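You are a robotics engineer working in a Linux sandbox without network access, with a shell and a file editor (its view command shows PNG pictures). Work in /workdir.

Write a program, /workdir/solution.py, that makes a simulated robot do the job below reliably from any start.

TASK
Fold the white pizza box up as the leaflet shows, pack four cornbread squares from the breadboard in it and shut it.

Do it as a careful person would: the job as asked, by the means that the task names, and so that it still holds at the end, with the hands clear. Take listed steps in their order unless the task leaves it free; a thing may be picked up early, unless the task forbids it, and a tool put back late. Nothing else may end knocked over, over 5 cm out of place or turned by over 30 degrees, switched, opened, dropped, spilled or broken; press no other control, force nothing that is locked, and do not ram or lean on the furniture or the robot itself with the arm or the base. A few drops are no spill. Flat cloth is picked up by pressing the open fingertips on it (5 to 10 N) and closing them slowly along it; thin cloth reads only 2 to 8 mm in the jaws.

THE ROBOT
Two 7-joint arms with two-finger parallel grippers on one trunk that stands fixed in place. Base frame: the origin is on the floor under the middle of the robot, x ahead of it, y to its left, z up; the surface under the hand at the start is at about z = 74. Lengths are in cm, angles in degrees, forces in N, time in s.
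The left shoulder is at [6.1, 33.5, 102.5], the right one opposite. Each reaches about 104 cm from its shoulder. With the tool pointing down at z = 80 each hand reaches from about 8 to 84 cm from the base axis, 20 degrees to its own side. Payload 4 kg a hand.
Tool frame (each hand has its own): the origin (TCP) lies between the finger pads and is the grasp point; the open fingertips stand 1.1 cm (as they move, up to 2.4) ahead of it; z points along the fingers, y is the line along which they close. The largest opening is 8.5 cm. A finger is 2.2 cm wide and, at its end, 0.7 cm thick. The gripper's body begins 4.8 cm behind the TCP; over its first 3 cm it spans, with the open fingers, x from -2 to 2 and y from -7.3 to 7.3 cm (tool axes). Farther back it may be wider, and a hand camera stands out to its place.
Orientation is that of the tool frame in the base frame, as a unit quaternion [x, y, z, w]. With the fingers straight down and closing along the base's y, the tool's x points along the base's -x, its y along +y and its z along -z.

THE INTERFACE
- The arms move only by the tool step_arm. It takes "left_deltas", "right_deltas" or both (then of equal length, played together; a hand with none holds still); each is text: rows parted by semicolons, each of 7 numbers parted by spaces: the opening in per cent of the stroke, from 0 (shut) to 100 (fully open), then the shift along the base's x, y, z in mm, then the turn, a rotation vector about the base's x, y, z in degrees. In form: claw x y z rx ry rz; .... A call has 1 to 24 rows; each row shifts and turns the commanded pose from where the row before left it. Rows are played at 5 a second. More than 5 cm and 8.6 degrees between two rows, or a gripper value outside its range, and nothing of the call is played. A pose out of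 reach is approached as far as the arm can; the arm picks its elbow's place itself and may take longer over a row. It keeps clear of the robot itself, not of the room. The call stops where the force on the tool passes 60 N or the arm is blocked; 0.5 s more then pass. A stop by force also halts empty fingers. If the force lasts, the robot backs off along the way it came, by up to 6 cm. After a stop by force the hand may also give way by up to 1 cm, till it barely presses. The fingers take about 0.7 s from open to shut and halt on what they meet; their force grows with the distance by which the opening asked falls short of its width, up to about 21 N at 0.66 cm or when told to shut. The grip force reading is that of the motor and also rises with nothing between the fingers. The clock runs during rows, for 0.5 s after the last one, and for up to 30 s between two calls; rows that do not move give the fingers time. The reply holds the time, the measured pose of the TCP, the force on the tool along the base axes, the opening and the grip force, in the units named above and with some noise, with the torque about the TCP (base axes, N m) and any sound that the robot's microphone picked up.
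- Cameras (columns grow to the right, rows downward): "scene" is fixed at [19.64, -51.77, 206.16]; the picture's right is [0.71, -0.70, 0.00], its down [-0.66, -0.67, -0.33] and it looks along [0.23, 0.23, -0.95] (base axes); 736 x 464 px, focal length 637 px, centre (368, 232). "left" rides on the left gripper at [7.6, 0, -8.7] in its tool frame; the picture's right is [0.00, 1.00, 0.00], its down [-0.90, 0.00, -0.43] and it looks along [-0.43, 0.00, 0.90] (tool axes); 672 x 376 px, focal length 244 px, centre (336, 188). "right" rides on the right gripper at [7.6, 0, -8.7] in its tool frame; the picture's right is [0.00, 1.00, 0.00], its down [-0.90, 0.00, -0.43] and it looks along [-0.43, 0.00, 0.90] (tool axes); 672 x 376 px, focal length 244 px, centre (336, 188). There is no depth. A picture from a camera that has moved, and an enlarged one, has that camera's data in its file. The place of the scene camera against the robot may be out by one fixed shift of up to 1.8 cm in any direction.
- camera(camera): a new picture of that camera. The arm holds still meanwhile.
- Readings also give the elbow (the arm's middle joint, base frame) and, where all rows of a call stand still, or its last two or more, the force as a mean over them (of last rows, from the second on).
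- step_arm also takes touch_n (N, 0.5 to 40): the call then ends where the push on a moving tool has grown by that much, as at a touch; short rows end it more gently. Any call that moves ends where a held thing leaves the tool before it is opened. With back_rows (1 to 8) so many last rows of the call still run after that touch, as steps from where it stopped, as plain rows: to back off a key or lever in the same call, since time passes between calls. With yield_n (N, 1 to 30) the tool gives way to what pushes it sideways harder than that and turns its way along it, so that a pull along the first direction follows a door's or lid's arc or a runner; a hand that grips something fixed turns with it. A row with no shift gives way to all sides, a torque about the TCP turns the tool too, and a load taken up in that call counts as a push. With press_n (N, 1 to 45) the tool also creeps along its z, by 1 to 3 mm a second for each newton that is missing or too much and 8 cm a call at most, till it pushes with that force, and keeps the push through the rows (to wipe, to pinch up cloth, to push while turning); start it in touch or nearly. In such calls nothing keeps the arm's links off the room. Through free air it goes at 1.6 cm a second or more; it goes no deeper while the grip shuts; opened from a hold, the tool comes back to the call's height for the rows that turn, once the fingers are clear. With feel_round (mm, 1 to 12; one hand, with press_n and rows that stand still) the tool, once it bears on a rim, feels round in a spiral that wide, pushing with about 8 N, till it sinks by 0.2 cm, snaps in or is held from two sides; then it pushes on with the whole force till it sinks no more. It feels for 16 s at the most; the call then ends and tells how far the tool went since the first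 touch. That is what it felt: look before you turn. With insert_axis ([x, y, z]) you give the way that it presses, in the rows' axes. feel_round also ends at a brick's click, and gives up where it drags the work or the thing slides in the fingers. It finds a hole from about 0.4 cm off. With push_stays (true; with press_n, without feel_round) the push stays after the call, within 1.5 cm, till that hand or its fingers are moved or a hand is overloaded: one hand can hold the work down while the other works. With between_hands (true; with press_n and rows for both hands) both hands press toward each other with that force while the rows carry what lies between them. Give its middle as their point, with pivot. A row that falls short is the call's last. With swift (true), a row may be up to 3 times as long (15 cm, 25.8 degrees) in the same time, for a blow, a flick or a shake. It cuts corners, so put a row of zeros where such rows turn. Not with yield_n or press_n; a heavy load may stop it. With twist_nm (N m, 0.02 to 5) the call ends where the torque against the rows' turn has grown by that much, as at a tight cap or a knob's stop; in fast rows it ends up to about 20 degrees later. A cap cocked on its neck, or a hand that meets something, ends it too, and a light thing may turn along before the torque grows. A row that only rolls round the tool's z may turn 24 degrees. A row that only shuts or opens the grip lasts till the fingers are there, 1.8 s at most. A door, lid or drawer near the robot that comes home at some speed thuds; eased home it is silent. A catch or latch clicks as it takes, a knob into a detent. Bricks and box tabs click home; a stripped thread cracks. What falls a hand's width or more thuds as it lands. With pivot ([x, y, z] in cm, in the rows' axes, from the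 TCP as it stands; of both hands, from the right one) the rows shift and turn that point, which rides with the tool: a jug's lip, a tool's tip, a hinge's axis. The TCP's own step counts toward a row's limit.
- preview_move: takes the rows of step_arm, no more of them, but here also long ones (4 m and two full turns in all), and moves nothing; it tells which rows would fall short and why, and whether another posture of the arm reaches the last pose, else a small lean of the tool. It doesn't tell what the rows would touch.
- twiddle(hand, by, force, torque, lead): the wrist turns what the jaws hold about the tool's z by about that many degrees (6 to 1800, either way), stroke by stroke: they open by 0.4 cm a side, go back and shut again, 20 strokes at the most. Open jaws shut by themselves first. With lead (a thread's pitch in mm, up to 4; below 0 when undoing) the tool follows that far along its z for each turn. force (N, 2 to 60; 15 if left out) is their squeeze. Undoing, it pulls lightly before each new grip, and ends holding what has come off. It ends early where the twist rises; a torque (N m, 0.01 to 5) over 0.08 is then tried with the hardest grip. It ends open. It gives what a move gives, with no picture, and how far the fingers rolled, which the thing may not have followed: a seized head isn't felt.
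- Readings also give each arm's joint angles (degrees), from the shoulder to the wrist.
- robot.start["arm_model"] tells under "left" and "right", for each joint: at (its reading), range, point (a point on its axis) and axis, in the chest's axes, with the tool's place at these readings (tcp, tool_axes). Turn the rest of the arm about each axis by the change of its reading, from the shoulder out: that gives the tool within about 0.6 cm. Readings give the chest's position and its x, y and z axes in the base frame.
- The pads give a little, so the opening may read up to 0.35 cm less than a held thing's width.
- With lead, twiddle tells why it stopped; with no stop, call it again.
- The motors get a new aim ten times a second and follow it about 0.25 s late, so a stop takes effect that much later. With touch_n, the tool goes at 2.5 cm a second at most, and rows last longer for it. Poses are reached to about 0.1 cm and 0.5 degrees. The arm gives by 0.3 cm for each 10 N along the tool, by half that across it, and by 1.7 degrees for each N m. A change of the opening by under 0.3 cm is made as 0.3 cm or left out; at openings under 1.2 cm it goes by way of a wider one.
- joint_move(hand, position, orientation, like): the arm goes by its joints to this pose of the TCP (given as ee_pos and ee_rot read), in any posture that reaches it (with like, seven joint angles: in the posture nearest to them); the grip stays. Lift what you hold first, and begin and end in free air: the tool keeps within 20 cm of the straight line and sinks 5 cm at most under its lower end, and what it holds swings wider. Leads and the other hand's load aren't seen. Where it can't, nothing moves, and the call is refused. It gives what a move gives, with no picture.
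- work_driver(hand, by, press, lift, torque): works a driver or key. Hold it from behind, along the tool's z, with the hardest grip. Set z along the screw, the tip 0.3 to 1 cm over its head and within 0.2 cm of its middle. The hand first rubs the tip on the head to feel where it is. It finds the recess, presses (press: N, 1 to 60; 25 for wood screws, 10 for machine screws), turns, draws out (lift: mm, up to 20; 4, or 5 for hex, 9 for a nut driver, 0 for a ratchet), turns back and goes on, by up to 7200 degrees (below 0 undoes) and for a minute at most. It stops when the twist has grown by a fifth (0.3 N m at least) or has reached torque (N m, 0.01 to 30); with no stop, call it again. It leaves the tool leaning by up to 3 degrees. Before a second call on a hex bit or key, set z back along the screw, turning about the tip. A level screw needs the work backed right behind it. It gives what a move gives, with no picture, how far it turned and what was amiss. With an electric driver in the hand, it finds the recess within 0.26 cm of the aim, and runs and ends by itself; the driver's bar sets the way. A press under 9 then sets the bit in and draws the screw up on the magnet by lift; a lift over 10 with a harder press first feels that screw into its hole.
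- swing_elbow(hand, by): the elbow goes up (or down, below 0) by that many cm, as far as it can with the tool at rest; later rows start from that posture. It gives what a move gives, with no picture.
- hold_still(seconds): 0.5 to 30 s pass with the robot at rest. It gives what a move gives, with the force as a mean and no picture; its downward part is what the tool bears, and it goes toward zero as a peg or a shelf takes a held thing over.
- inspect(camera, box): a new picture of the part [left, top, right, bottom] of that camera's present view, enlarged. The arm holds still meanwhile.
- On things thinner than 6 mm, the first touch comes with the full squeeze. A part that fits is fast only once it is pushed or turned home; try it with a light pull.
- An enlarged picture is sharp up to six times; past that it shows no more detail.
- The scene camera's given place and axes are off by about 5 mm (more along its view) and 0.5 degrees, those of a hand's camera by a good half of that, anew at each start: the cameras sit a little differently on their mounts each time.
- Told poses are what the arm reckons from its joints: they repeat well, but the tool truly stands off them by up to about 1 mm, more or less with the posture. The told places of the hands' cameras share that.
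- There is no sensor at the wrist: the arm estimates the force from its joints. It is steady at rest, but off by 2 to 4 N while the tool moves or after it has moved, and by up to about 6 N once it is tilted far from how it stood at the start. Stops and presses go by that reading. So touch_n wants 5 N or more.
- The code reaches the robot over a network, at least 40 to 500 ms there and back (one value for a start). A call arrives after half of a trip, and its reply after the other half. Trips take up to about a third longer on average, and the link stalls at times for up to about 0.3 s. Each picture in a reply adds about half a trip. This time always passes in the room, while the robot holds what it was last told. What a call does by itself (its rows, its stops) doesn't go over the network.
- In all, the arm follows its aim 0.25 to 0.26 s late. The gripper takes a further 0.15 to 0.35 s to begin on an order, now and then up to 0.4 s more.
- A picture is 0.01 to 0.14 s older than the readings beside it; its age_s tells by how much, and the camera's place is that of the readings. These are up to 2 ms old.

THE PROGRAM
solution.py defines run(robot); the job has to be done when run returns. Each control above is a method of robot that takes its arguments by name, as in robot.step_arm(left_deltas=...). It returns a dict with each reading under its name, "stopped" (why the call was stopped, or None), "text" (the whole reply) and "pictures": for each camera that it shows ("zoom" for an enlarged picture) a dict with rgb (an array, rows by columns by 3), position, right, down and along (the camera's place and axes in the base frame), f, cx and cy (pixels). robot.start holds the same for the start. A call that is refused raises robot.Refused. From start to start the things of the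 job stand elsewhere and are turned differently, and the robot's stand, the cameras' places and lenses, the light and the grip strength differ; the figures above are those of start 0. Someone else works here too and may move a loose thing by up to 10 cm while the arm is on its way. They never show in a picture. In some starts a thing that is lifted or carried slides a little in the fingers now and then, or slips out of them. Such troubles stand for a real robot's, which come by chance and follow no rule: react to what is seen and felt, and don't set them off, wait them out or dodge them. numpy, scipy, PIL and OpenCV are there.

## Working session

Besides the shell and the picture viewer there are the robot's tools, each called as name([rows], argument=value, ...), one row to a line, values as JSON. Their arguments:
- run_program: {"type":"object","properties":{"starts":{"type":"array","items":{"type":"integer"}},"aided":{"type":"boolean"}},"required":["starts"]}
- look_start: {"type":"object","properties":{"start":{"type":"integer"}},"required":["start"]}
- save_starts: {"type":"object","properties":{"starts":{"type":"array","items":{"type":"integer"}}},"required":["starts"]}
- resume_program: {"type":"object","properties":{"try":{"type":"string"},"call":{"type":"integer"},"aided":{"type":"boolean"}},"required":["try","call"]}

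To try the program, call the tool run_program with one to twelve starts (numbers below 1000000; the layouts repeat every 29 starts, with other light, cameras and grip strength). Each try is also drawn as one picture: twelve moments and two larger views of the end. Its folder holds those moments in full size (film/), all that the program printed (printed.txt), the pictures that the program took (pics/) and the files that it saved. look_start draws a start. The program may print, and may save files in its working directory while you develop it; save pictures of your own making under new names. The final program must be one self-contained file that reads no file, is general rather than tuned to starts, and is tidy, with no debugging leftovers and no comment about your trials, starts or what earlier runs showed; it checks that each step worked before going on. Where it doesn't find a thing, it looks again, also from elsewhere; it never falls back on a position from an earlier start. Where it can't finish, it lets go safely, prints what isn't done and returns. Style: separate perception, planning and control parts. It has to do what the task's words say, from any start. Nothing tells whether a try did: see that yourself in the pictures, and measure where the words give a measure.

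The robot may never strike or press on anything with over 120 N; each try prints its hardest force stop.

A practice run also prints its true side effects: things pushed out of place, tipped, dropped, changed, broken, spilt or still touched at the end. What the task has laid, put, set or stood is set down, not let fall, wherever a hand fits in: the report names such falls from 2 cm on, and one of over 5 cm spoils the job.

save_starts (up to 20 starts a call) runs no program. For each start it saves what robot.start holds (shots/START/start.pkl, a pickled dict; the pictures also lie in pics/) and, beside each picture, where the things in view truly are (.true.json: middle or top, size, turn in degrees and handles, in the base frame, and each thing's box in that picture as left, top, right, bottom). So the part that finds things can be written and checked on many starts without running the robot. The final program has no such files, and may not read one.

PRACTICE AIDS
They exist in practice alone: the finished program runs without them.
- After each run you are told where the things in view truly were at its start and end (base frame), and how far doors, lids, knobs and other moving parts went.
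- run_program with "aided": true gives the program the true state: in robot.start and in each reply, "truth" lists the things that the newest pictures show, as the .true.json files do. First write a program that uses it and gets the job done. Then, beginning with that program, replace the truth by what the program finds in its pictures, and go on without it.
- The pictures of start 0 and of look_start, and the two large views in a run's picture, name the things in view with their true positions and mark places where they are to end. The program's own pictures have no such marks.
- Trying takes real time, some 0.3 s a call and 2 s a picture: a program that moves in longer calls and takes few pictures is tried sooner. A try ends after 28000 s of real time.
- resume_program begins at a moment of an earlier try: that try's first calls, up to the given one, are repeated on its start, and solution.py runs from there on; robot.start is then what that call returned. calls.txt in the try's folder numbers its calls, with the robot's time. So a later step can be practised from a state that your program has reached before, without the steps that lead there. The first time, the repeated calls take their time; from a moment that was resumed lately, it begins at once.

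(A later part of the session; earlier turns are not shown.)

```bash
cd /workdir && cat src/c_plan.py
```

```text
# ======================================================================================
# Planning: hand poses are (position of the TCP, orientation, opening in cm)
# ======================================================================================
HANDS = ("left", "right")
OTHER = {"left": "right", "right": "left"}
SHOULDER = {"left": vec(6.1, 33.5, 102.5), "right": vec(6.1, -33.5, 102.5)}
UPPER_ARM, FOREARM = 42.0, 31.4
WRIST = 31.0                 # from the TCP back to the wrist joint
REACH = (26.0, 72.5)         # from shoulder to wrist
MOST_ROLL, MOST_BEND = 150.0, 117.0
REST_JOINTS = {"left": [20, 6, 0, 105, 0, 69, -20], "right": [-27, 10, 0, 101, 0, 69, 27]}
CAMERA = vec(7.6, 0, -8.7)
STROKE, PAD = 8.5, 0.6
SPRING = 22.0                # N cm with which a crease resists
GIVE = vec(0.082, 0.05)      # cm per N by which an upright hand gives sideways and upward
HAND_BALLS = np.array([      # x, y, z, radius in the tool frame
    (0, 0, 1.3, 1.1), (0, 0, -1, 1.8), (0, 2.4, -3.5, 2.0), (0, -2.4, -3.5, 2.0), (0, 4.3, -6, 2.3),
    (0, -4.3, -6, 2.3), (0, 0, -7, 3.3), (0, 0, -11, 4.2), (-3.6, 0, -10.2, 2.3), (8, 0, -10, 2.4),
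    (6.5, 2.6, -14.5, 3.0), (6.5, -2.6, -14.5, 3.0), (0, 0, -17, 4.8), (0, 0, -24, 5.0), (0, 0, -31, 6.0)])


# ---- poses and what the arms can do ----------------------------------------------------
def tip_length(opening):
    """How far the fingertips stand ahead of the TCP."""
    return np.interp(opening, [0, 2, 3.5, 5.1, 6.5, 7.5, 8.5], [2.4, 2.38, 2.27, 2.05, 1.75, 1.45, 1.1])


def leaning(x, toward=None, angle=0.0):
    """Fingers down with the camera toward x; the hand then leans by angle."""
    R = axes(-UP, x)
    return turn(np.cross(UP, toward), angle) @ R if angle else R


def tips_at(point, R, opening=0.0, x=0.0, y=0.0):
    """The pose that puts the place (x, y) of the plane of the fingertips on the point."""
    return point - R @ vec(x, y, tip_length(opening)), R, opening


def tip(pose, x=0.0, y=0.0):
    return pose[0] + pose[1] @ vec(x, y, tip_length(pose[2]))


def shifted(pose, by):
    return pose[0] + by, pose[1], pose[2]


def raised(pose, by):
    return shifted(pose, by * UP)


def backed(pose, by):
    return shifted(pose, -by * pose[1][:, 2])


def opened(pose, opening):
    return pose[0], pose[1], opening


def swing_and_twist(R):
    axis = np.cross(-UP, R[:, 2])
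    size = np.linalg.norm(axis)
    swing = axis / size * np.degrees(np.arctan2(size, -R[2, 2])) if size > 1e-6 else np.zeros(3)
    return swing, azimuth(rotation(-swing) @ R[:, 0])


def wrist_offset(hand, pose):
    return pose[0] - WRIST * pose[1][:, 2] - SHOULDER[hand]


def wrist_roll(hand, pose):
    """About the angle of the last joint: 0 with the camera away from the shoulder."""
    return wrap(swing_and_twist(pose[1])[1] - azimuth(wrist_offset(hand, pose)))


def most_roll(hand, poses):
    return max(abs(wrist_roll(hand, pose)) for pose in poses)


def elbows(wrists):
    """Where the elbow is, from the shoulder, when it stands straight above the line to the wrist."""
    span = np.linalg.norm(wrists, axis=-1, keepdims=True)
    ahead = wrists / span
    above = UP - ahead * ahead[..., 2:]
    along = np.minimum((span ** 2 + UPPER_ARM ** 2 - FOREARM ** 2) / (2 * span), UPPER_ARM)
    return along * ahead + np.sqrt(UPPER_ARM ** 2 - along ** 2) * above / np.linalg.norm(above, axis=-1, keepdims=True)


def arm_margins(wrists, fingers):
    """How far an arm is from its limits with its wrist there and its fingers pointing so; 3 degrees count as 1 cm."""
    spans, forearms = np.linalg.norm(wrists, axis=-1), wrists - elbows(wrists)
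    bends = np.degrees(np.arccos((forearms * fingers).sum(axis=-1) / np.linalg.norm(forearms, axis=-1)))
    return np.minimum(np.minimum(spans - REACH[0], REACH[1] - spans), (MOST_BEND - bends) / 3)


def reach_margin(hand, poses):
    return arm_margins(vec(*[wrist_offset(hand, pose) for pose in poses]), vec(*[pose[1][:, 2] for pose in poses])).min()


def balls(poses):
    return np.vstack([np.column_stack([pose[0] + HAND_BALLS[:, :3] @ pose[1].T, HAND_BALLS[:, 3]]) for pose in poses])


def arm_balls(hand, poses):
    """The balls of the hand and of the forearm, with the elbow straight up."""
    wrists = vec(*[wrist_offset(hand, pose) for pose in poses])
    forearms = SHOULDER[hand] + np.vstack(np.linspace(elbows(wrists), wrists, 5)[:-1])
    return np.vstack([balls(poses), np.column_stack([forearms, np.full(len(forearms), 6.5)])])


def gap(some, others):
    """The least distance between two sets of balls or points."""
    distances = np.linalg.norm(some[:, None, :3] - others[:, :3], axis=2)
    return (distances - some[:, 3:].sum(axis=1, keepdims=True) - others[:, 3:].sum(axis=1)).min(initial=np.inf)


def room_gap(room, some):
    return (room.clearance(some[..., :3]) - some[..., 3]).min(axis=-1)


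def steps_between(start, end, step):
    return max(np.linalg.norm(end[0] - start[0]) / step, np.linalg.norm(rotation_vector(end[1] @ start[1].T)) / 8.3, 1)


def part_way(start, end, part):
    return start[0] + part * (end[0] - start[0]), rotation(part * rotation_vector(end[1] @ start[1].T)) @ start[1], end[2]


def within_reach(hand, pose):
    wrist = wrist_offset(hand, pose)
    level = np.hypot(*wrist[:2])
    allowed = np.clip(level, REACH[0] + 2, np.sqrt((REACH[1] - 1) ** 2 - wrist[2] ** 2))
    return shifted(pose, (allowed / level - 1) * wrist * (1, 1, 0))


def route(hand, start, roll, goal, height, other):
    """Up to the height, across with the wrist kept in range and clear of the other hand, and down to the goal."""
    ends = [raised(pose, max(0, height - pose[0][2])) for pose in (start, goal)]
    (swing0, twist0), (swing1, twist1) = (swing_and_twist(pose[1]) for pose in ends)
    twist0 = azimuth(wrist_offset(hand, start)) + roll + wrap(wrist_roll(hand, start) - roll)
    twist1 = azimuth(wrist_offset(hand, goal)) + wrist_roll(hand, goal)
    swept = abs(twist1 - twist0) + np.linalg.norm(swing1 - swing0)
    count = int(np.ceil(max(np.linalg.norm(ends[1][0] - ends[0][0]) / 4.2, swept / 8, 1)))
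    options, obstacle = [], arm_balls(OTHER[hand], [other])
    for bow in sorted(itertools.product(range(-24, 25, 8), repeat=2), key=np.linalg.norm):
        path = [within_reach(hand, (ends[0][0] + u * (ends[1][0] - ends[0][0]) + np.sin(np.pi * u) * vec(*bow, 0),
                                    rotation(swing0 + u * (swing1 - swing0)) @ axes(-UP, heading(twist0 + u * (twist1 - twist0))),
                                    goal[2] if u else start[2]))
                for u in np.linspace(0, 1, count + 1)]
        options.append((gap(arm_balls(hand, path), obstacle) - 0.05 * np.linalg.norm(bow), path))
        if options[-1][0] > min(3, gap(arm_balls(hand, ends), obstacle) - 0.7):
            break
    return max(options, key=lambda option: option[0])[1] + [goal]


def rest_pose(hand):
    return vec(38, 22 if hand == "left" else -50, 102), leaning(EX), 0.0


def view_pose(hand, target, offset, up, opening=0.0):
    """The camera at the offset from its target, or as nearly so as the arm reaches; up is the picture's top."""
    inward = unit((SHOULDER[hand] - target) * (1, 1, 0))
    for short in range(0, 60, 3):
        eye = target + offset + short * inward
        R = axes(target - eye, up) @ turn(EY, 9)
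        pose = eye - R @ CAMERA, R, opening
        if np.linalg.norm(wrist_offset(hand, pose)) < REACH[1] - 2:
            break
    return pose


def holding_pose(box, x, y, toward, angle):
    """Shut fingertips on the flat card at (x, y), the hand leaning with its camera on top."""
    return tips_at(box.point(x, y, CARD), leaning(-toward, toward, angle), x=-0.9)


def base_hold(box, hand):
    """The left hand holds the base down from the front, the right one from the back."""
    side = -1 if hand == "left" else 1
    return holding_pose(box, -1, 4.5 * side, heading(box.yaw + side * 90 + 20), 38)


# ---- creases -----------------------------------------------------------------------------
LENGTH = {"side": WALL, "wing": TUCK, "flap": TUCK, "top": 5.22, "front": 4.92, "back": 4.89}


def along_panel(angle, radius, outside=0.0):
    """From a crease, radius along a panel at this angle and then toward its outer face."""
    return radius * vec(*cos_sin(angle)) + outside * vec(*cos_sin(angle - 90))


def on_panel(angle, radius, outside=CARD / 2):
    return vec(0, CARD / 2) + along_panel(angle, radius, outside)


class Crease:
    """A crease that lies flat on the table, seen in section: u runs outward, z upward."""

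    def __init__(self, box, panel, along=0.0, flip=1):
        _, middle, out, _ = PANELS[panel]
        self.panel, self.out = panel, box.R @ out
        self.axis = flip * np.cross(UP, self.out)
        self.origin = box.point(*middle) + along * np.cross(UP, self.out)
        self.length = LENGTH[panel if isinstance(panel, str) else panel[0]]

    @classmethod
    def for_hand(cls, hand, box, panel, along=0.0):
        """With the hand the way round that rolls its wrist less."""
        return min((cls(box, panel, along, flip) for flip in (1, -1)), key=lambda crease: most_roll(hand, [crease.push(5, 0)]))

    def tips(self, u, z, lean=0.0, opening=0.0, inward=0.0):
        """Fingertips at (u, z), the hand leaning outward; inward picks a place across the tips."""
        R = leaning(self.axis, self.out, lean)
        return tips_at(self.origin + u * self.out + z * UP, R, opening, y=-inward * np.sign(R[:, 1] @ self.out))

    def push(self, u, z, lean=0.0):
        """The inner edge of the shut fingertips at (u, z)."""
        return self.tips(u, z, lean, inward=PAD)

    def straddle(self, outer, lean, opening, squeeze=0.0):
        """Open fingers with the outer one's tip at the given place."""
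        return opened(self.tips(*outer, lean, opening, inward=-opening / 2), max(0.0, opening - squeeze))

    def on_edge(self, angle, thrust, spring, lean=0.0):
        """A finger that bears on the free edge with the thrust and carries it against its spring."""
        return self.push(*(on_panel(angle, self.length, 0.1) - GIVE * along_panel(angle, thrust, spring)), lean)

    def stroke(self, angle, thrust, part=1.0):
        """Like on_edge, with the forces that keep the finger from slipping at this angle."""
        spring = SPRING / self.length * min(1.0, angle / 26)
        if angle > 90:
            thrust = min(thrust, spring / np.tan(np.radians(angle - 90)))
        return self.on_edge(angle, part * thrust, part * spring, np.interp(angle, [87, 130], [0, 12]))

    def sweep(self, angle, part=1.0):
        """A finger that comes from under the raised panel and pushes on its outer face."""
        if angle <= 90:
            place = vec(on_panel(angle, self.length)[0] + 0.65,
                        np.interp(cos_sin(angle)[1], [0.42, 1], [0.3, self.length - 1.25]))
        else:
            place = on_panel(angle, self.length - 0.9) + np.interp(angle, [90, 125], [1, 0]) * vec(0.65, -0.5)
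        spring = part * SPRING / self.length * np.clip((angle - 25) / 20, 0, 1)
        return self.push(*(place - GIVE * along_panel(angle, 0, spring)), np.interp(angle, [87, 130], [0, 12]))

    def outline(self, top):
        """A few poses that stand for the whole of folding the panel to this angle."""
        start = self.push(self.length + 1.5, 0)
        return [start, raised(start, 10)] + [self.stroke(angle, 0, 0) for angle in np.linspace(60, top, 4)]


def rest_angle(top):
    """Where card comes to rest that has been held bent to this angle."""
    return 0.657 * (top - 12.5)


def plan_holds(box, room, panel, along):
    """Ways for the left hand to hold the blank behind this place of a crease: (score, pose, its balls)."""
    _, middle, out, _ = PANELS[panel]
    rims = np.vstack([box.folded({panel: angle}).rims() for angle in (85, 125)])
    standing = rims[rims[:, 2] > TABLE_Z + 1]
    holds = []
    for back, aside, swing, angle in itertools.product((7, 9, 11, 13), (-3, 0, 3), range(-60, 61, 12), (30, 38, 46, 52)):
        spot = vec(*middle, 0) - back * out + (along + aside) * np.cross(UP, out)
        hold = holding_pose(box, *spot[:2], heading(azimuth(SHOULDER["left"] - box.point(*spot)) + swing), angle)
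        parts, margin = balls([hold]), reach_margin("left", [hold, raised(hold, 2)])
        if margin > 0.3 and abs(along + aside) < (9 if panel in SIDES else 6.5):
            clear = min(gap(parts, standing), room_gap(room, parts), 1)
            cost = 0.3 * abs(aside) + 0.06 * angle + 0.1 * back + 0.01 * abs(swing)
            holds += [(min(margin, 3) + 3 * clear - cost, hold, parts)] * int(clear > -0.5)
    return holds


def plan_fold(box, room, panels, tops, failures):
    """How the right hand folds one of these panels while the left holds the blank: (crease, hold, top).

    After failures, the next best place along the creases is taken.
    """
    options = []
    for panel in panels:
        for along in (-5.5, -3, 0, 3, 5.5) if panel in SIDES else (-3, 0, 3):
            holds = plan_holds(box, room, panel, along)
            for flip, top in itertools.product((1, -1), tops):
                crease = Crease(box, panel, along, flip)
                work = crease.outline(top)
                parts, margin = balls(work), reach_margin("right", work)
                clear = min(room_gap(room, parts), tip(work[0])[0] - NEAREST_X + 1.5, 1.5)
                if margin > 1 and clear > -0.7 and most_roll("right", work) < MOST_ROLL:
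                    own = min(margin, 4) + 2 * clear + 0.04 * top - 0.15 * abs(along)
                    gaps = [gap(parts, held) for _, _, held in holds]
                    options += [(own + score + min(between, 3) + 2 * min(between, 1), crease, hold, top)
                                for (score, hold, _), between in zip(holds, gaps)
                                if between > -0.8 and backed(hold, WRIST)[0][1] > work[0][0][1] + 4]
    if not options:
        raise OutOfReach("the hands can't both reach the box")
    best = {}
    for option in sorted(options, key=lambda option: -option[0]):
        best.setdefault(tuple(option[1].origin), option[1:])
    return list(best.values())[failures % min(len(best), 3)]


class Ear:
    """Poses of a hand that takes an ear from above and turns it about its upright crease."""
    TOP = 142

    def __init__(self, hand, box, panel):
        self.box, self.panel, self.start = box, panel, float(np.clip(box.angle(panel), -8, 60))
        rolls = {}
        for self.flip in (1, -1):
            rolls[self.flip] = most_roll(hand, self.outline())
        self.flip = min(rolls, key=rolls.get)

    def pose(self, angle, height=2.7, opening=0.0, wall=90.0):
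        _, sx, sy = self.panel
        R, t = self.box.folded({("side", sx): wall, self.panel: angle}).frame(self.panel)
        return tips_at(R @ vec(sx * (SIDE_X + height), sy * (EAR_Y + 3.6), CARD / 2) + t, R @ axes(-sx * EX, self.flip * EY), opening)

    def approach(self, height):
        return self.pose(self.start, height, 3.5, self.box.angle(("side", self.panel[1])))

    def outline(self):
        return [self.pose(angle) for angle in np.linspace(0, self.TOP, 5)] + [self.pose(0, 8)]


class Front:
    """Poses of the left hand that roll the front wall, its top and the inner wall over the ears."""

    def __init__(self, box):
        self.box = box
        self.near, self.far = (Crease.for_hand("left", box, "front", along) for along in (3, -4.5))

    @staticmethod
    def inner_point(wall, bend, radius, outside=0.0):
        """A place on the inner wall when it is bent by this much against the front wall."""
        top = np.interp(bend, [60, 110, 143, 155, 165, 172, 180], [0, 10, 12, 36, 56, 70, 90])
        return on_panel(wall, LENGTH["front"], 0) + along_panel(wall + top, 0.64) + along_panel(wall + bend, radius, outside)

    def grip(self, wall, bend, radius=2.2, opening=0.0):
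        return self.near.tips(*self.inner_point(wall, bend, radius), 90 - wall - bend, opening)

    def scoop(self):
        """The open hand gets one finger under the front wall and sets it upright."""
        under = [self.far.straddle(place, 50, STROKE) for place in ((8, 6), (7, 2), (3.9, 2))]
        up = [self.far.straddle(on_panel(wall, 4.3), np.interp(wall, [50, 84], [55, 70]) if wall > 50 else 50 + (wall - 30) / 4, STROKE)
              for wall in np.linspace(30, 84, 10)]
        return under + up + [self.far.straddle(on_panel(84, 4.3), 70, opening) for opening in np.linspace(8.1, 4.9, 9)]

    def roll(self):
        """The other finger then turns the inner wall down, till both pinch the double wall."""
        path = []
        for bend in range(45, 181, 5):
            wall = np.interp(bend, [45, 90, 130, 165], [84, 85, 88, 91])
            inner = self.inner_point(wall, bend, np.interp(bend, [80, 180], [3.8, 3.3]), CARD / 2)
            outer = on_panel(wall, np.interp(bend, [45, 90, 120, 145, 180], [4.3, 3.8, 2.7, 1.9, 1.7]))
            across, sag = inner - outer, vec(0, np.interp(bend, [60, 100, 130, 160], [0, 0.3, 0.2, 0]))
            path += [self.far.straddle(outer - sag, max(0, azimuth(across * (-1, 1))), np.linalg.norm(across),
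                                         np.interp(bend, [60, 100], [0, 0.2]))] * 2
        return path

    def top(self):
        """The right fingertips on the top of the double wall."""
        R = leaning(-self.box.R @ EY, self.box.R @ EX, 20)
        return tips_at(self.box.point(7, 0.5 - BASE_Y, 5.55), R, y=-PAD * np.sign(R[2, 1]))


class Lid:
    """Poses for the lid; its angle is that of the back wall and of its own crease together."""
    SPAN, LENGTH = 7.5, FLAP_Y - LID_Y

    def __init__(self, box):
        self.box, self.crease = box, Crease.for_hand("right", box, "back")
        self.out = self.crease.out

    @staticmethod
    def point(angle, radius, outside=0.0, wall=90.0):
        return on_panel(min(angle, wall), LENGTH["back"], 0) + along_panel(angle, radius, outside)

    def flap_point(self, angle, flap, radius, outside=0.0, wall=90.0):
        return self.point(angle, self.LENGTH, 0, wall) + along_panel(angle + flap, radius, outside)

    def base_hold(self):
        """The left fingertips hold the empty box down, from the side."""
        return holding_pose(self.box, -1, -2, self.box.R @ EX, 38)

    def wall_hold(self):
        """The left fingertips hold the full box down by the top of its front wall, out of the lid's way."""
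        holds = [raised(holding_pose(self.box, 5 * sx, 0.32 - BASE_Y, heading(self.box.yaw - 90 + 55 * sx), 46), WALL)
                 for sx in (1, -1)]
        return max(holds, key=lambda hold: min(reach_margin("left", [hold, backed(hold, 5)]), 7))

    def by_flap(self, angle, flap, radius=2.4, opening=0.0):
        """The right hand on the flap; a slight pull keeps the lid in line with the back wall."""
        pull = along_panel(angle, np.interp(angle, [0, 60], [0, 0.3]))
        place = self.flap_point(angle, flap, radius, wall=min(0.9 * angle, 89)) + pull
        return self.crease.tips(*place, 90 - angle - flap, opening)

    def astride(self, angle):
        """One finger of the open right hand on the lid; near the end the other backs the back wall."""
        if angle >= 146:
            behind = vec(0.25, 3.8)
            place = min((self.point(angle, radius, CARD / 2) for radius in np.arange(4, 9, 0.05)),
                        key=lambda place: abs(np.linalg.norm(place - behind) - self.SPAN))
            lean = azimuth((place - behind) * (-1, 1))
        else:
            place = self.point(angle, np.interp(angle, [40, 70, 100, 146], [16, 14.5, 11, 6.15]), CARD / 2)
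            lean = np.interp(angle, [40, 90, 146], [60, 50, 42])
        return self.crease.tips(*place, lean, self.SPAN, inward=self.SPAN / 2 + np.interp(angle, [100, 140], [0.6, 0]))

    def behind(self, angle):
        """The open right hand behind the slanting lid, where it can come down past the flap."""
        return shifted(self.astride(angle), 4 * self.out)

    def finger(self, u, z):
        """The edge of the left fingertips, from the front, at this place of the back crease's section."""
        return tips_at(self.box.point(0, BASE_Y + u, z), leaning(-self.out, -self.out, 10), x=-1.1)

    def tucking(self, angle, flap):
        return self.finger(*self.flap_point(angle, flap, 3.0, CARD / 2))


# ---- squares -----------------------------------------------------------------------------
SLOTS = ((-3.4, 3.5), (3.4, 3.5), (-3.4, -3.0), (3.4, -3.0))
CAKE_WIDTHS = vec(CAKE[1], CAKE[0], CAKE[0] - 0.35)      # the long way, the short way, and dented


def bite_for(strength):
    """How far below a square's width jaws of this strength are told to shut; with less they chatter and dent it."""
    return float(np.interp(strength, [12, 34], [0.42, 0.5]))


def square_grip(foot, ahead, tilt, opening):
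    return tips_at(foot + 1.3 * UP + 0.85 * np.tan(np.radians(tilt)) * ahead, leaning(ahead, -ahead, tilt), opening)


def plan_transfer(square, others, box, slot):
    """How the left hand takes a square and sets it down in the box: (grip with the fingers still open, place)."""
    rims = box.rims()
    standing = rims[rims[:, 2] > TABLE_Z + 1]
    options = []
    for quarter, tilt, play in itertools.product(range(4), range(10, 23 if slot[1] < 0 else 39, 4), (1.5, 0.9)):
        width = square.size[1 - quarter % 2]
        grip = square_grip(square.foot, heading(square.yaw + 90 * quarter), tilt, width)
        place = square_grip(box.point(*slot, CARD + 0.1), box.R @ EY, tilt, width)
        margin = reach_margin("left", [grip, raised(grip, 7), place, raised(place, 7)])
        fingers = vec(*[tip(backed(grip, back), x, side * ((width + play) / 2 + thick))
                        for x in (-1.1, 0, 1.1) for side in (1, -1) for back, thick in ((0, 0), (0, 0.7), (0.65, 1.25))])
        room = min([gap(fingers, standing), gap(balls([grip])[4:], standing)] + [other.distance(fingers) for other in others])
        if margin > 0.5 and room > 0.2 and most_roll("left", [grip]) < MOST_ROLL:
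            score = min(margin, 3) + 3 * min(room, 0.7) + 1.5 * play - 0.06 * tilt - 3 * width - 0.005 * most_roll("left", [grip])
            options.append((score, opened(grip, width + play), place))
    return max(options, key=lambda option: option[0])[1:] if options else None


def choose_square(squares, box, slot, failures):
    """The farthest square that the left hand can take to this place (after failures, another), and its grip on it."""
    options = []
    for square in sorted(squares, key=lambda square: -np.linalg.norm(square.foot - SHOULDER["left"])):
        plan = slot and plan_transfer(square, [other for other in squares if other is not square], box, slot)
        if plan:
            options.append((square, plan[0]))
    if not options:
        raise Trouble("no square can be brought into the box")
    return options[failures // 2 % len(options)]


def free_slot(box, packed):
    """A place in the box for the next square, as near to one of the usual four as there is room."""
    taken = [box.local(square.foot) for square in packed]
    places = [(np.hypot(x - slot[0], y - slot[1]) + 0.1 * index, (x, y))
              for index, slot in enumerate(SLOTS)
              for x in slot[0] + np.arange(-3, 3.1, 0.25) for y in slot[1] + np.arange(-3, 3.1, 0.25)
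              if abs(x) < 4.2 and -4.3 < y < 5.4
              and all(abs(x - other[0]) > 6.2 or abs(y - other[1]) > 5.7 for other in taken)]
    return min(places)[1] if places else None


# ---- where on the table the box is worked on -----------------------------------------------
def side_work(box):
    toward = heading(azimuth(SHOULDER["left"] - box.centre))
    right = Crease.for_hand("right", box, min(SIDES, key=box.angle)).outline(150)
    return {"left": [holding_pose(box, 0, 0, toward, 30), base_hold(box, "left")], "right": right}


def wall_work(box):
    front = Front(box)
    right = [base_hold(box, "right"), front.top()]
    left = [base_hold(box, "left"), front.grip(0, 66), front.grip(58, 62)]
    left += Crease.for_hand("left", box, "top").outline(90) + front.scoop()[::3] + front.roll()[::18]
    for sx in (1, -1):
        right += Ear("right", box, ("ear", sx, 1)).outline()
        left += Ear("left", box, ("ear", sx, -1)).outline()
    return {"left": left, "right": right}


def lid_work(box):
    lid, toward = Lid(box), heading(azimuth(SHOULDER["left"] - box.point(0, 22)))
    right = [lid.by_flap(angle, 45) for angle in (0, 50, 105)] + [lid.behind(28), lid.astride(171)]
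    for panel in WINGS + ["flap"]:
        right += Crease.for_hand("right", box, panel).outline(120)
    left = [raised(holding_pose(box, 0, 22, toward, 42), 8), lid.base_hold(), backed(lid.wall_hold(), 5), lid.tucking(149, 40)]
    left += [raised(square_grip(box.point(*slot), box.R @ EY, 14, 5), 7) for slot in SLOTS]
    return {"left": left, "right": right}


def carried(points, places):
    """Points given in the box's frame, in the room for each of the places (x, y, yaw)."""
    c, s = (value[..., None] for value in cos_sin(places[..., 2]))
    x, y, z = points[:, :3].T
    return np.stack([places[..., :1] + c * x - s * y, places[..., 1:2] + s * x + c * y, TABLE_Z + z + 0 * c], axis=-1)


def shortfall(value, wanted):
    return np.maximum(0, wanted - value) ** 2


def plan_place(box, room, work, awkward):
    """Where both hands have the most room and reach for the work, away from awkward places; None if the box is there."""
    usual = box.moved(48, -20, 180)
    places = vec(*itertools.product(range(36, 57), range(-36, -3), range(150, 211, 5)), (*box.centre[:2], box.yaw))

    def everywhere(points):
        return carried(usual.local(points[:, :3]), places)

    cost = 0.004 * ((places[:, 0] - 48) ** 2 + (places[:, 1] + 20) ** 2 + wrap(places[:, 2] - 180) ** 2)
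    for other in awkward:
        cost += 30 * np.exp(-((places[:, :2] - other.centre[:2]) ** 2).sum(axis=1) / 20 - wrap(places[:, 2] - other.yaw) ** 2 / 200)
    cost += 6 * shortfall(room.clearance(everywhere(usual.rims())).min(axis=1), 1.5)
    for hand, poses in work(usual).items():
        parts = balls(poses)
        parts = parts[parts[:, 2] - parts[:, 3] < TABLE_Z + 14]
        wrists = everywhere(vec(*[SHOULDER[hand] + wrist_offset(hand, pose) for pose in poses]))
        tips = everywhere(vec(*map(tip, poses)))
        fingers = (tips - wrists) / np.linalg.norm(tips - wrists, axis=2, keepdims=True)
        cost += 2 * shortfall(arm_margins(wrists - SHOULDER[hand], fingers).min(axis=1), 2.5)
        cost += shortfall((room.clearance(everywhere(parts)) - parts[:, 3]).min(axis=1), 1.5)
        cost += 2 * shortfall(np.where(tips[..., 2] < TABLE_Z + 1, tips[..., 0], np.inf).min(axis=1), NEAREST_X)
    step = abs(places[cost.argmin()] - places[-1])
    near = max(step[:2]) < 1.2 and abs(wrap(step[2])) < 3.5
    return None if near or cost[-1] < cost.min() + 2.5 else box.moved(*places[cost.argmin()])


def plan_slide(box, goal, room):
    """How the right hand slides the box to the goal by a raised side: (crease, path of the grip)."""
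    turned = wrap(goal.yaw - box.yaw)
    u = np.linspace(0, 1, int(max(np.linalg.norm(goal.centre - box.centre) / 1.5, abs(turned) / 4, 6)) + 1)[:, None]
    bows = vec(*itertools.product(range(-12, 13, 3), range(-12, 13, 3), (-0.9, -0.45, 0, 0.45, 0.9)))[:, None]
    places = (vec(*box.centre[:2], box.yaw) + u * vec(*(goal.centre - box.centre)[:2], turned)
              + u * (1 - u) * bows * (4, 4, turned))

    def everywhere(points):
        return carried(box.local(points[:, :3]), places)

    rims = everywhere(box.rims()[::2])
    cost = 0.01 * np.abs(bows[:, 0]) @ (1, 1, 5) + shortfall(room.clearance(rims).min(axis=2), 1.5).mean(axis=1) * 10
    cost += shortfall(rims[..., 0].min(axis=(1, 2)), 17) + shortfall(places[..., 0].min(axis=1), NEAREST_X + 5)
    options = []
    for sx, flip in itertools.product((1, -1), repeat=2):
        if box.angle(("side", sx)) > 52:
            crease = Crease(box, ("side", sx), 0, flip)
            grip = crease.tips(0, 2.4)
            wrists = everywhere(vec(SHOULDER["right"] + wrist_offset("right", grip)))[:, :, 0] - SHOULDER["right"]
            bearing = np.degrees(np.arctan2(wrists[..., 1], wrists[..., 0]))
            roll = np.abs(wrist_roll("right", grip) + places[..., 2] - box.yaw - bearing + bearing[:, :1]).max(axis=1)
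            parts = balls([grip])
            total = (cost + shortfall(arm_margins(wrists, -UP).min(axis=1), 2) + 0.002 * roll
                     + shortfall(MOST_ROLL, roll) + shortfall((room.clearance(everywhere(parts)) - parts[:, 3]).min(axis=(1, 2)), 0.5))
            path = [Crease(box.moved(*place), ("side", sx), 0, flip).tips(0, 2.4) for place in places[total.argmin()]]
            options.append((total.min(), crease, path))
    return min(options, key=lambda option: option[0])[1:]
```

```bash
cd /workdir && cat src/e_job.py
```

```text
# ======================================================================================
# Control: the job
# ======================================================================================
UPRIGHT = 80.0               # walls and wings have to stand at least this steeply
HELD = 2.5                   # N of grip that show a square between the fingers
GENTLE = 7.0                 # N at which a move near the squares is given up


class Job:
    def __init__(self, robot):
        self.arms = Arms(robot)
        self.eyes = Eyes(self.arms)
        self.packed, self.locked, self.bite = [], False, 0.0
        self.changed, self.awkward, self.failures = [], [], 0

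    @property
    def box(self):
        return self.eyes.box

    def expect(self, folds):
        self.eyes.box = self.box.folded(folds)

    def is_up(self, panels, least=UPRIGHT):
        return all(self.box.angle(panel) > least for panel in panels)

    # ---- the order of the work ---------------------------------------------------------
    def steps(self):
        """Each step: what it brings about, the test for that, the means, and the room that it needs."""
        back_ears, front_ears = ([("ear", sx, sy) for sx in (1, -1)] for sy in (1, -1))
        return [
            ("a side wall is raised", lambda: max(map(self.box.angle, SIDES)) > 52, self.raise_first_side, None),
            ("both side walls stand", lambda: self.is_up(SIDES), self.raise_side, side_work),
            ("the back ears are folded in", lambda: self.is_up(back_ears, 60), lambda: self.fold_ears("right", back_ears), wall_work),
            ("the front ears are folded in", lambda: self.is_up(front_ears, 60), lambda: self.fold_ears("left", front_ears), wall_work),
            ("the front wall is rolled over and locked", lambda: self.locked and self.is_up(["front"], 75), self.fold_front, wall_work),
            ("the wings are folded", lambda: self.is_up(WINGS, 88), self.fold_wing, lid_work),
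            ("the flap is folded", lambda: self.is_up(["flap"], 38), lambda: self.fold(["flap"], (84,), 3), lid_work),
            ("the back wall and lid are raised", lambda: self.is_up(["back"], 25), self.raise_lid, lid_work),
            ("four squares are packed", lambda: len(self.packed) >= 4, self.pack, lid_work),
            ("the lid is shut", lambda: self.box.angle("back") + self.box.angle("lid") > 174, self.shut, lid_work)]

    def run(self):
        steps = self.steps()
        try:
            self.eyes.survey()
            while steps:
                self.carry_out(*steps[0])
                steps.pop(0)
        except Trouble as trouble:
            print("Stopped because %s. Not done: %s." % (trouble, "; ".join(step[0] for step in steps)))
        self.arms.let_go()

    def carry_out(self, what, done, act, work):
        """Acts and looks till the step is done; after trouble the hands let go and begin anew."""
        self.awkward, self.eyes.tolerance = [], STRAY_WOOD
        for self.failures in range(7):
            if done():
                return
            self.changed = []
            try:
                if work:
                    self.make_room(work)
                act()
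            except Trouble as trouble:
                print("Trying again, because %s." % trouble)
                self.awkward += [self.box] * isinstance(trouble, OutOfReach)
                self.arms.let_go()
            self.eyes.find_box(self.changed)
        if not done():
            raise Trouble("the tries ran out")

    # ---- shared moves ------------------------------------------------------------------
    def pinch(self, hand):
        self.arms.grip(hand, 0)
        self.check_card(hand)

    def check_card(self, hand):
        if not 0.15 < self.arms.width(hand) < 0.7:
            raise Trouble("the %s hand has not got the card" % hand)

    def hold_down(self, hand, pose, force, sideways=0 * EX):
        self.arms.travel(hand, backed(pose, 5), 90)
        self.eyes.confirm(hand)
        self.arms.press(hand, pose, force, sideways)
        self.eyes.confirm()

    def make_room(self, work):
        """Slides the box by a side wall to where the hands can do this work."""
        arms = self.arms
        for _ in range(2):
            goal = plan_place(self.box, self.eyes.room, work, self.awkward)
            if goal is None:
                return
            crease, path = plan_slide(self.box, goal, self.eyes.room)
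            angle, height = min(self.box.angle(crease.panel), 90), 3.5 if self.packed else 2.4
            low, high = (on_panel(angle, radius, 0)[0] for radius in (2.4, WALL))
            middle, opening = (low + high) / 2, high - low + 2.4
            arms.travel("right", crease.tips(middle, 6.5, 0, opening))
            self.eyes.confirm("right")
            arms.lower("right", crease.tips(middle, height, 0, opening))
            arms.move("right", [crease.tips(part * middle, height, 0, part * opening) for part in np.linspace(1, 0, 7)])
            self.pinch("right")
            arms.move("right", [raised(pose, height - 2.4) for pose in path], 1.5)
            arms.grip("right", opening + middle)
            arms.move("right", [raised(arms.aim["right"], 6)], 1.5)
            self.eyes.box = goal
            self.eyes.find_box()

    # ---- panels that lie flat ------------------------------------------------------------
    def find_edge(self, hand, crease, preload):
        """Slides a finger over the table against the free edge and gives the thrust that it has there."""
        arms, start, reach = self.arms, crease.length + 1.5, crease.length - preload
        arms.move(hand, [crease.push(start, 0.6)], 0.7)
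        arms.settle(hand)
        arms.move(hand, [crease.push(start, -0.4)], 0.25)
        for _ in range(4):
            arms.move(hand, [crease.push(reach, -0.4)], 0.25)
            bent = (tip(arms.pose(hand)) - tip(arms.aim[hand])) @ crease.out
            if bent > preload - 0.15:
                crease.origin = crease.origin + np.clip(reach + bent - crease.length + 0.15, -0.8, 0.8) * crease.out
                return (bent + 0.15) / GIVE[0]
            reach -= preload - bent + 0.1
            if reach < crease.length - preload - 1.0:
                break
        raise Trouble("the finger finds no edge")

    def lift_edge(self, crease):
        """Levers a flat panel off the table by its edge, so that a finger can get under it."""
        thrust, length = self.find_edge("right", crease, 1.25), crease.length
        self.arms.move("right", [crease.stroke(angle, thrust) for angle in [*range(0, 61, 3), 60, 60, 60]])
        self.arms.move("right", [crease.stroke(30 + 30 * part, thrust, part) for part in np.linspace(1, 0, 7)]
                       + [crease.push(length + 1.6, length / 2 + 0.5)], 1.0)

    def push_over(self, crease, top, seconds):
        """Bends a panel from below to the top angle, holds it there till it takes a set, and eases it back."""
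        arms, angles, rest = self.arms, np.arange(top, 14, -4)[::-1], rest_angle(top)
        arms.move("right", [crease.push(crease.length + 1.6, 0.4)], 1.0)
        arms.settle("right")
        arms.move("right", [crease.sweep(angle) for angle in angles if angle < 70], 1.0, touch_n=16)
        arms.move("right", [crease.sweep(angle) for angle in angles if angle >= 70], 1.0)
        arms.wait(seconds)
        parts = np.linspace(1, 0, 12)
        if top < 100:
            back = [crease.sweep(rest + part * (top - rest), part) for part in parts]
            back.append(shifted(back[-1], 0.8 * crease.out))
        else:
            back = [crease.stroke(rest + 6 + part * (top - rest - 6), 0, part / 2) for part in parts]
        arms.move("right", back + [shifted(back[-1], 0.2 * crease.out + UP), shifted(back[-1], 0.5 * crease.out + 4 * UP)], 1.0)

    def fold(self, panels, tops, seconds=6):
        crease, hold, top = plan_fold(self.box, self.eyes.room, panels, tops, self.failures)
        self.arms.travel("right", crease.push(crease.length + 1.5, 2.0))
        self.hold_down("left", hold, 27, 8.5 * crease.out)
        self.changed = [crease.panel]
        if self.box.angle(crease.panel) < 15:
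            self.lift_edge(crease)
        self.push_over(crease, top, seconds)
        self.expect({crease.panel: rest_angle(top) - 3})
        self.arms.lift_off("left")

    def raise_first_side(self):
        self.fold(SIDES, (150, 130, 110))

    def raise_side(self):
        self.fold([min(SIDES, key=self.box.angle)], (150,))

    def fold_wing(self):
        self.fold([min(WINGS, key=self.box.angle)], (159,))

    # ---- ears and front wall -------------------------------------------------------------
    def fold_ears(self, hand, panels):
        arms = self.arms
        ears = [Ear(hand, self.box, panel) for panel in panels if self.box.angle(panel) < 60]
        if hand == "right":
            arms.travel(hand, ears[0].approach(7))
        self.hold_down(OTHER[hand], base_hold(self.box, OTHER[hand]), 12)
        for ear in ears:
            arms.travel(hand, ear.approach(6))
            arms.lower(hand, ear.approach(2.7))
            self.pinch(hand)
            arms.move(hand, [ear.pose(angle) for angle in np.linspace(ear.start, Ear.TOP, 19)])
            arms.wait(6)
            self.check_card(hand)
            arms.move(hand, [ear.pose(angle) for angle in np.linspace(Ear.TOP, 86, 8)])
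            arms.grip(hand, 2.5)
            arms.move(hand, [ear.pose(86, 8, 2.5)], 1.5)
            self.expect({ear.panel: 83})
        if hand == "left":
            arms.rest(hand)
        arms.lift_off(OTHER[hand])

    def lift_inner_wall(self):
        """Creases the inner wall first, so that its tabs will later come down over their slots."""
        arms, crease = self.arms, Crease.for_hand("left", self.box, "top")
        arms.travel("left", crease.push(crease.length + 1.5, 2.0))
        thrust = self.find_edge("left", crease, 1.5)
        self.changed = ["inner"]
        arms.move("left", [crease.on_edge(angle, np.interp(angle, [6, 18, 60], [thrust, 21, 20]), min(3.5, angle / 9))
                           for angle in range(0, 88, 3)])
        arms.wait(3)
        arms.move("left", [crease.on_edge(52 + 35 * part, 18 * part, 3.5 * part) for part in np.linspace(1, 0, 8)]
                  + [crease.push(crease.length + 1.5, crease.length + 2)], 1.0)
        self.expect({"inner": 48})

    def lift_front_wall(self, front):
        """Takes the inner wall by its faces, bends it further and raises the front wall by it."""
        arms = self.arms
        self.changed = ["inner"]
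        arms.travel("left", front.grip(0, 66, 6.5, 4.6))
        arms.move("left", [front.grip(0, 66, 2.2, opening) for opening in np.linspace(4.6, 0, 8)], 1.5)
        self.pinch("left")
        arms.move("left", [front.grip(0, bend, 1.75) for bend in np.linspace(66, 110, 8)])
        arms.wait(3)
        self.changed = ["front"]
        arms.move("left", [front.grip(58 * part, np.interp(part, [0, 0.6, 1], [110, 70, 62])) for part in np.linspace(0, 1, 12)])
        arms.wait(5)
        arms.move("left", [front.grip(wall, 62) for wall in np.linspace(58, 35, 5)])
        arms.grip("left", 3)
        arms.move("left", [front.grip(35, 62, 6.5, 3)], 1.5)
        self.expect({"front": 31, "inner": 58})

    def lock_front_wall(self, front):
        """The left hand rolls the double wall over the ears; the right one presses its tabs into their slots."""
        arms, scoop, stood = self.arms, front.scoop(), self.is_up(["front"])
        arms.travel("left", scoop[0], 92)
        arms.move("left", scoop[1:3], 1.0)
        self.changed = ["front"]
        self.expect({"front": 52, "top": 33, "inner": 72})
        try:
            arms.move("left", scoop[3:] + front.roll())
            arms.move("left", [opened(arms.aim["left"], 0.5)] * 3)
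            if not 0.75 < arms.width("left") < 1.25:
                raise Trouble("the inner wall does not lie against the ears")
            arms.lift_off("right")
            self.press_tabs_home(front.top(), stood)
        finally:
            here = arms.pose("left")
            arms.move("left", [opened(here, opening) for opening in np.linspace(here[2], 3 if self.locked else STROKE, 8)])
            arms.move("left", [backed(arms.aim["left"], 8)], 1.5)

    def press_tabs_home(self, top, stood):
        """Both tabs have to click, unless the wall already stood by itself."""
        arms = self.arms
        arms.move("right", [raised(top, 3)])
        arms.move("right", [raised(top, 0.3)], 1.0)
        idle = arms.force("right")[2]
        for depth in (0.5, 1.0, *np.arange(1.5, 3.1, 0.25)):
            arms.move("right", [raised(top, -depth)], 0.25)
            if arms.force("right")[2] - idle > (39 if arms.clicks >= 2 else 47):
                break
        arms.wait(4)
        self.locked = arms.clicks >= 2 or stood
        if self.locked:
            self.expect({"front": 90, "top": 85, "inner": 95, **dict.fromkeys(SIDES, 88),
                         **{("ear", sx, -1): 90 for sx in (1, -1)}})
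        arms.move("right", [top, raised(top, 6)], 0.7)

    def fold_front(self):
        front = Front(self.box)
        self.hold_down("right", base_hold(self.box, "right"), 27, -8.5 * self.box.R @ EY)
        if self.box.angle("inner") < 25:
            self.lift_inner_wall()
        if self.box.angle("front") < 20:
            self.lift_front_wall(front)
        self.lock_front_wall(front)

    # ---- lid -------------------------------------------------------------------------------
    def raise_lid(self):
        """Raises the back wall and the lid by the flap, and lets them spring back to a slant."""
        arms, lid, flap = self.arms, Lid(self.box), min(self.box.angle("flap"), 53)
        arms.travel("right", lid.by_flap(0, flap + 8, 6.5, 4.2))
        self.hold_down("left", lid.base_hold(), 18)
        arms.move("right", [lid.by_flap(0, flap + 8, 2.4, opening) for opening in (4.2, 3, 2, 1, 0)], 1.5)
        self.pinch("right")
        self.changed = ["back"]
        arms.move("right", [lid.by_flap(angle, flap + np.interp(angle, [0, 20, 105], [8, 0, -20])) for angle in np.linspace(0, 105, 30)])
        arms.wait(5)
        arms.move("right", [lid.by_flap(44 + 61 * part, flap - 20 * part) for part in np.linspace(1, 0, 14)])
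        arms.grip("right", 3)
        arms.move("right", [lid.by_flap(44, flap, 7, 3)], 1.5)
        self.expect({"back": 39, "lid": 2.5})
        arms.lift_off("left")

    def shut(self):
        """The right hand swings the lid over; the left one tucks the flap in and presses the lid home."""
        arms, lid = self.arms, Lid(self.box)
        start = self.box.angle("back") + self.box.angle("lid") - 11
        arms.travel("right", (lid.behind(start)[0] + 14 * UP, *lid.astride(100)[1:]), 100)
        arms.move("right", [lid.behind(start)])
        self.hold_down("left", lid.wall_hold(), 20)
        arms.move("right", [lid.astride(start)], 1.5)
        arms.settle("right")
        self.changed = ["back"]
        arms.move("right", [lid.astride(angle) for angle in np.arange(149, start, -2.5)[::-1]])
        arms.lift_off("left")
        arms.travel("left", shifted(lid.tucking(149, 30), 2 * UP - 2 * lid.out), 92)
        arms.move("left", [lid.tucking(149, 30)], 1.0)
        arms.settle("left")
        self.tuck_flap(lid)
        above = lid.finger(-15.3, 9.5)
        arms.move("left", [raised(arms.aim["left"], 3.5), above], 1.5)
        arms.follow({"left": [raised(above, -4.2)], "right": [lid.astride(178)]}, 0.5)
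        arms.move("right", [shifted(arms.aim["right"], by) for by in (1.5 * UP + lid.out, 7 * UP + 3 * lid.out)], 1.0)
        arms.wait(3)
        arms.move("left", [above], 0.7)
        self.expect({"back": 88, "lid": 92, "flap": 88})
        self.changed = ["lid"]

    def tuck_flap(self, lid):
        arms, parts = self.arms, np.linspace(0, 1, 17)[1:]
        gives = [0.25 * max(0, 1.2 * part - 0.2) * lid.out for part in parts]
        arms.follow({"left": [shifted(lid.tucking(149 + 13 * part, 40 + 65 * part), give) for part, give in zip(parts, gives)],
                     "right": [shifted(lid.astride(149 + 13 * part), -give) for part, give in zip(parts, gives)]})
        wanted = CARD / 2 - lid.flap_point(162, 107, 3.0, CARD / 2)[0]
        for _ in range(3):
            right = arms.pose("right")
            behind = tip(right, y=right[2] / 2 * np.sign(right[1][:, 1] @ lid.out))
            extra = min((behind - tip(arms.pose("left"), x=-1.1)) @ lid.out - wanted, 0.7)
            if extra < 0.15:
                break
            arms.follow({hand: [shifted(arms.aim[hand], share * extra * lid.out)] for hand, share in (("left", 0.9), ("right", -0.5))})
        left, squeeze = arms.aim["left"], arms.aim["right"][0] - lid.astride(162)[0]
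        drop, parts = 6.0 - lid.flap_point(162, 105, 3.0, CARD / 2)[1], np.linspace(0, 1, 7)[1:]
        arms.follow({"left": [raised(left, drop * min(1, 1.5 * part)) for part in parts],
                     "right": [shifted(lid.astride(162 + 9 * part), squeeze) for part in parts]})
        arms.follow({"left": [shifted(arms.aim["left"], 0.5 * UP - 2.5 * lid.out)], "right": [lid.astride(171)]}, 0.45)

    # ---- squares ---------------------------------------------------------------------------
    def pack(self):
        self.packed = self.eyes.find_packed()
        for _ in range(4 - len(self.packed)):
            self.transfer(free_slot(self.box, self.packed))
            self.packed = self.eyes.find_packed()

    def transfer(self, slot):
        """Takes one square into the box; if the way is barred, the square is put back."""
        arms, eyes = self.arms, self.eyes
        square, grip = choose_square(eyes.find_loose(), self.box, slot, self.failures)
        self.bite = bite_for(arms.squeeze("left"))
        arms.travel("left", raised(grip, 6))
        square, others = eyes.find_again(square)
        plan = plan_transfer(square, others, self.box, slot)
        if not plan:
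            raise Trouble("there is no longer room to take the square")
        grip, place = plan
        height = place[0][2] + 5.8
        self.take(grip)
        try:
            self.carry(place, height)
            eyes.confirm()
            self.set_down(place)
        except Trouble:
            if self.hold_square():
                self.carry(grip, height)
                self.set_down(grip)
            raise

    def hold_square(self):
        """Whether the left fingers have a square; till they feel one, they shut to the next width that it may have."""
        arms = self.arms
        for opening in CAKE_WIDTHS - self.bite:
            if arms.squeeze("left") < HELD and opening < arms.aim["left"][2] - 0.3:
                arms.move("left", [opened(arms.aim["left"], opening)] * 4)
                arms.wait(0.5)
        return arms.squeeze("left") >= HELD

    def take(self, grip):
        self.arms.travel("left", raised(grip, 3), 80)
        try:
            self.arms.lower("left", grip, GENTLE)
            if not self.hold_square():
                raise Trouble("the fingers missed the square")
        except Trouble:
            self.leave_square(grip[2])
            raise

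    def carry(self, goal, height):
        arms, here = self.arms, self.arms.aim["left"]
        arms.move("left", [raised(here, height - here[0][2])], 1.5)
        if self.hold_square():
            arms.travel("left", opened(raised(goal, height - goal[0][2]), arms.aim["left"][2]), height, 2.5)
        if not self.hold_square():
            raise Trouble("the square slipped out")

    def set_down(self, place):
        """A touch shortly above the place means that the square has slid down in the fingers and already stands."""
        arms = self.arms
        try:
            arms.lower("left", opened(place, arms.aim["left"][2]), GENTLE)
        except Trouble:
            if arms.pose("left")[0][2] > place[0][2] + 1.8:
                raise
        self.leave_square(arms.aim["left"][2] + self.bite + 0.6)

    def leave_square(self, opening):
        self.arms.move("left", [opened(self.arms.aim["left"], opening)] * 3)
        self.arms.move("left", [raised(self.arms.aim["left"], 6)], 1.5)


def run(robot):
    Job(robot).run()
```

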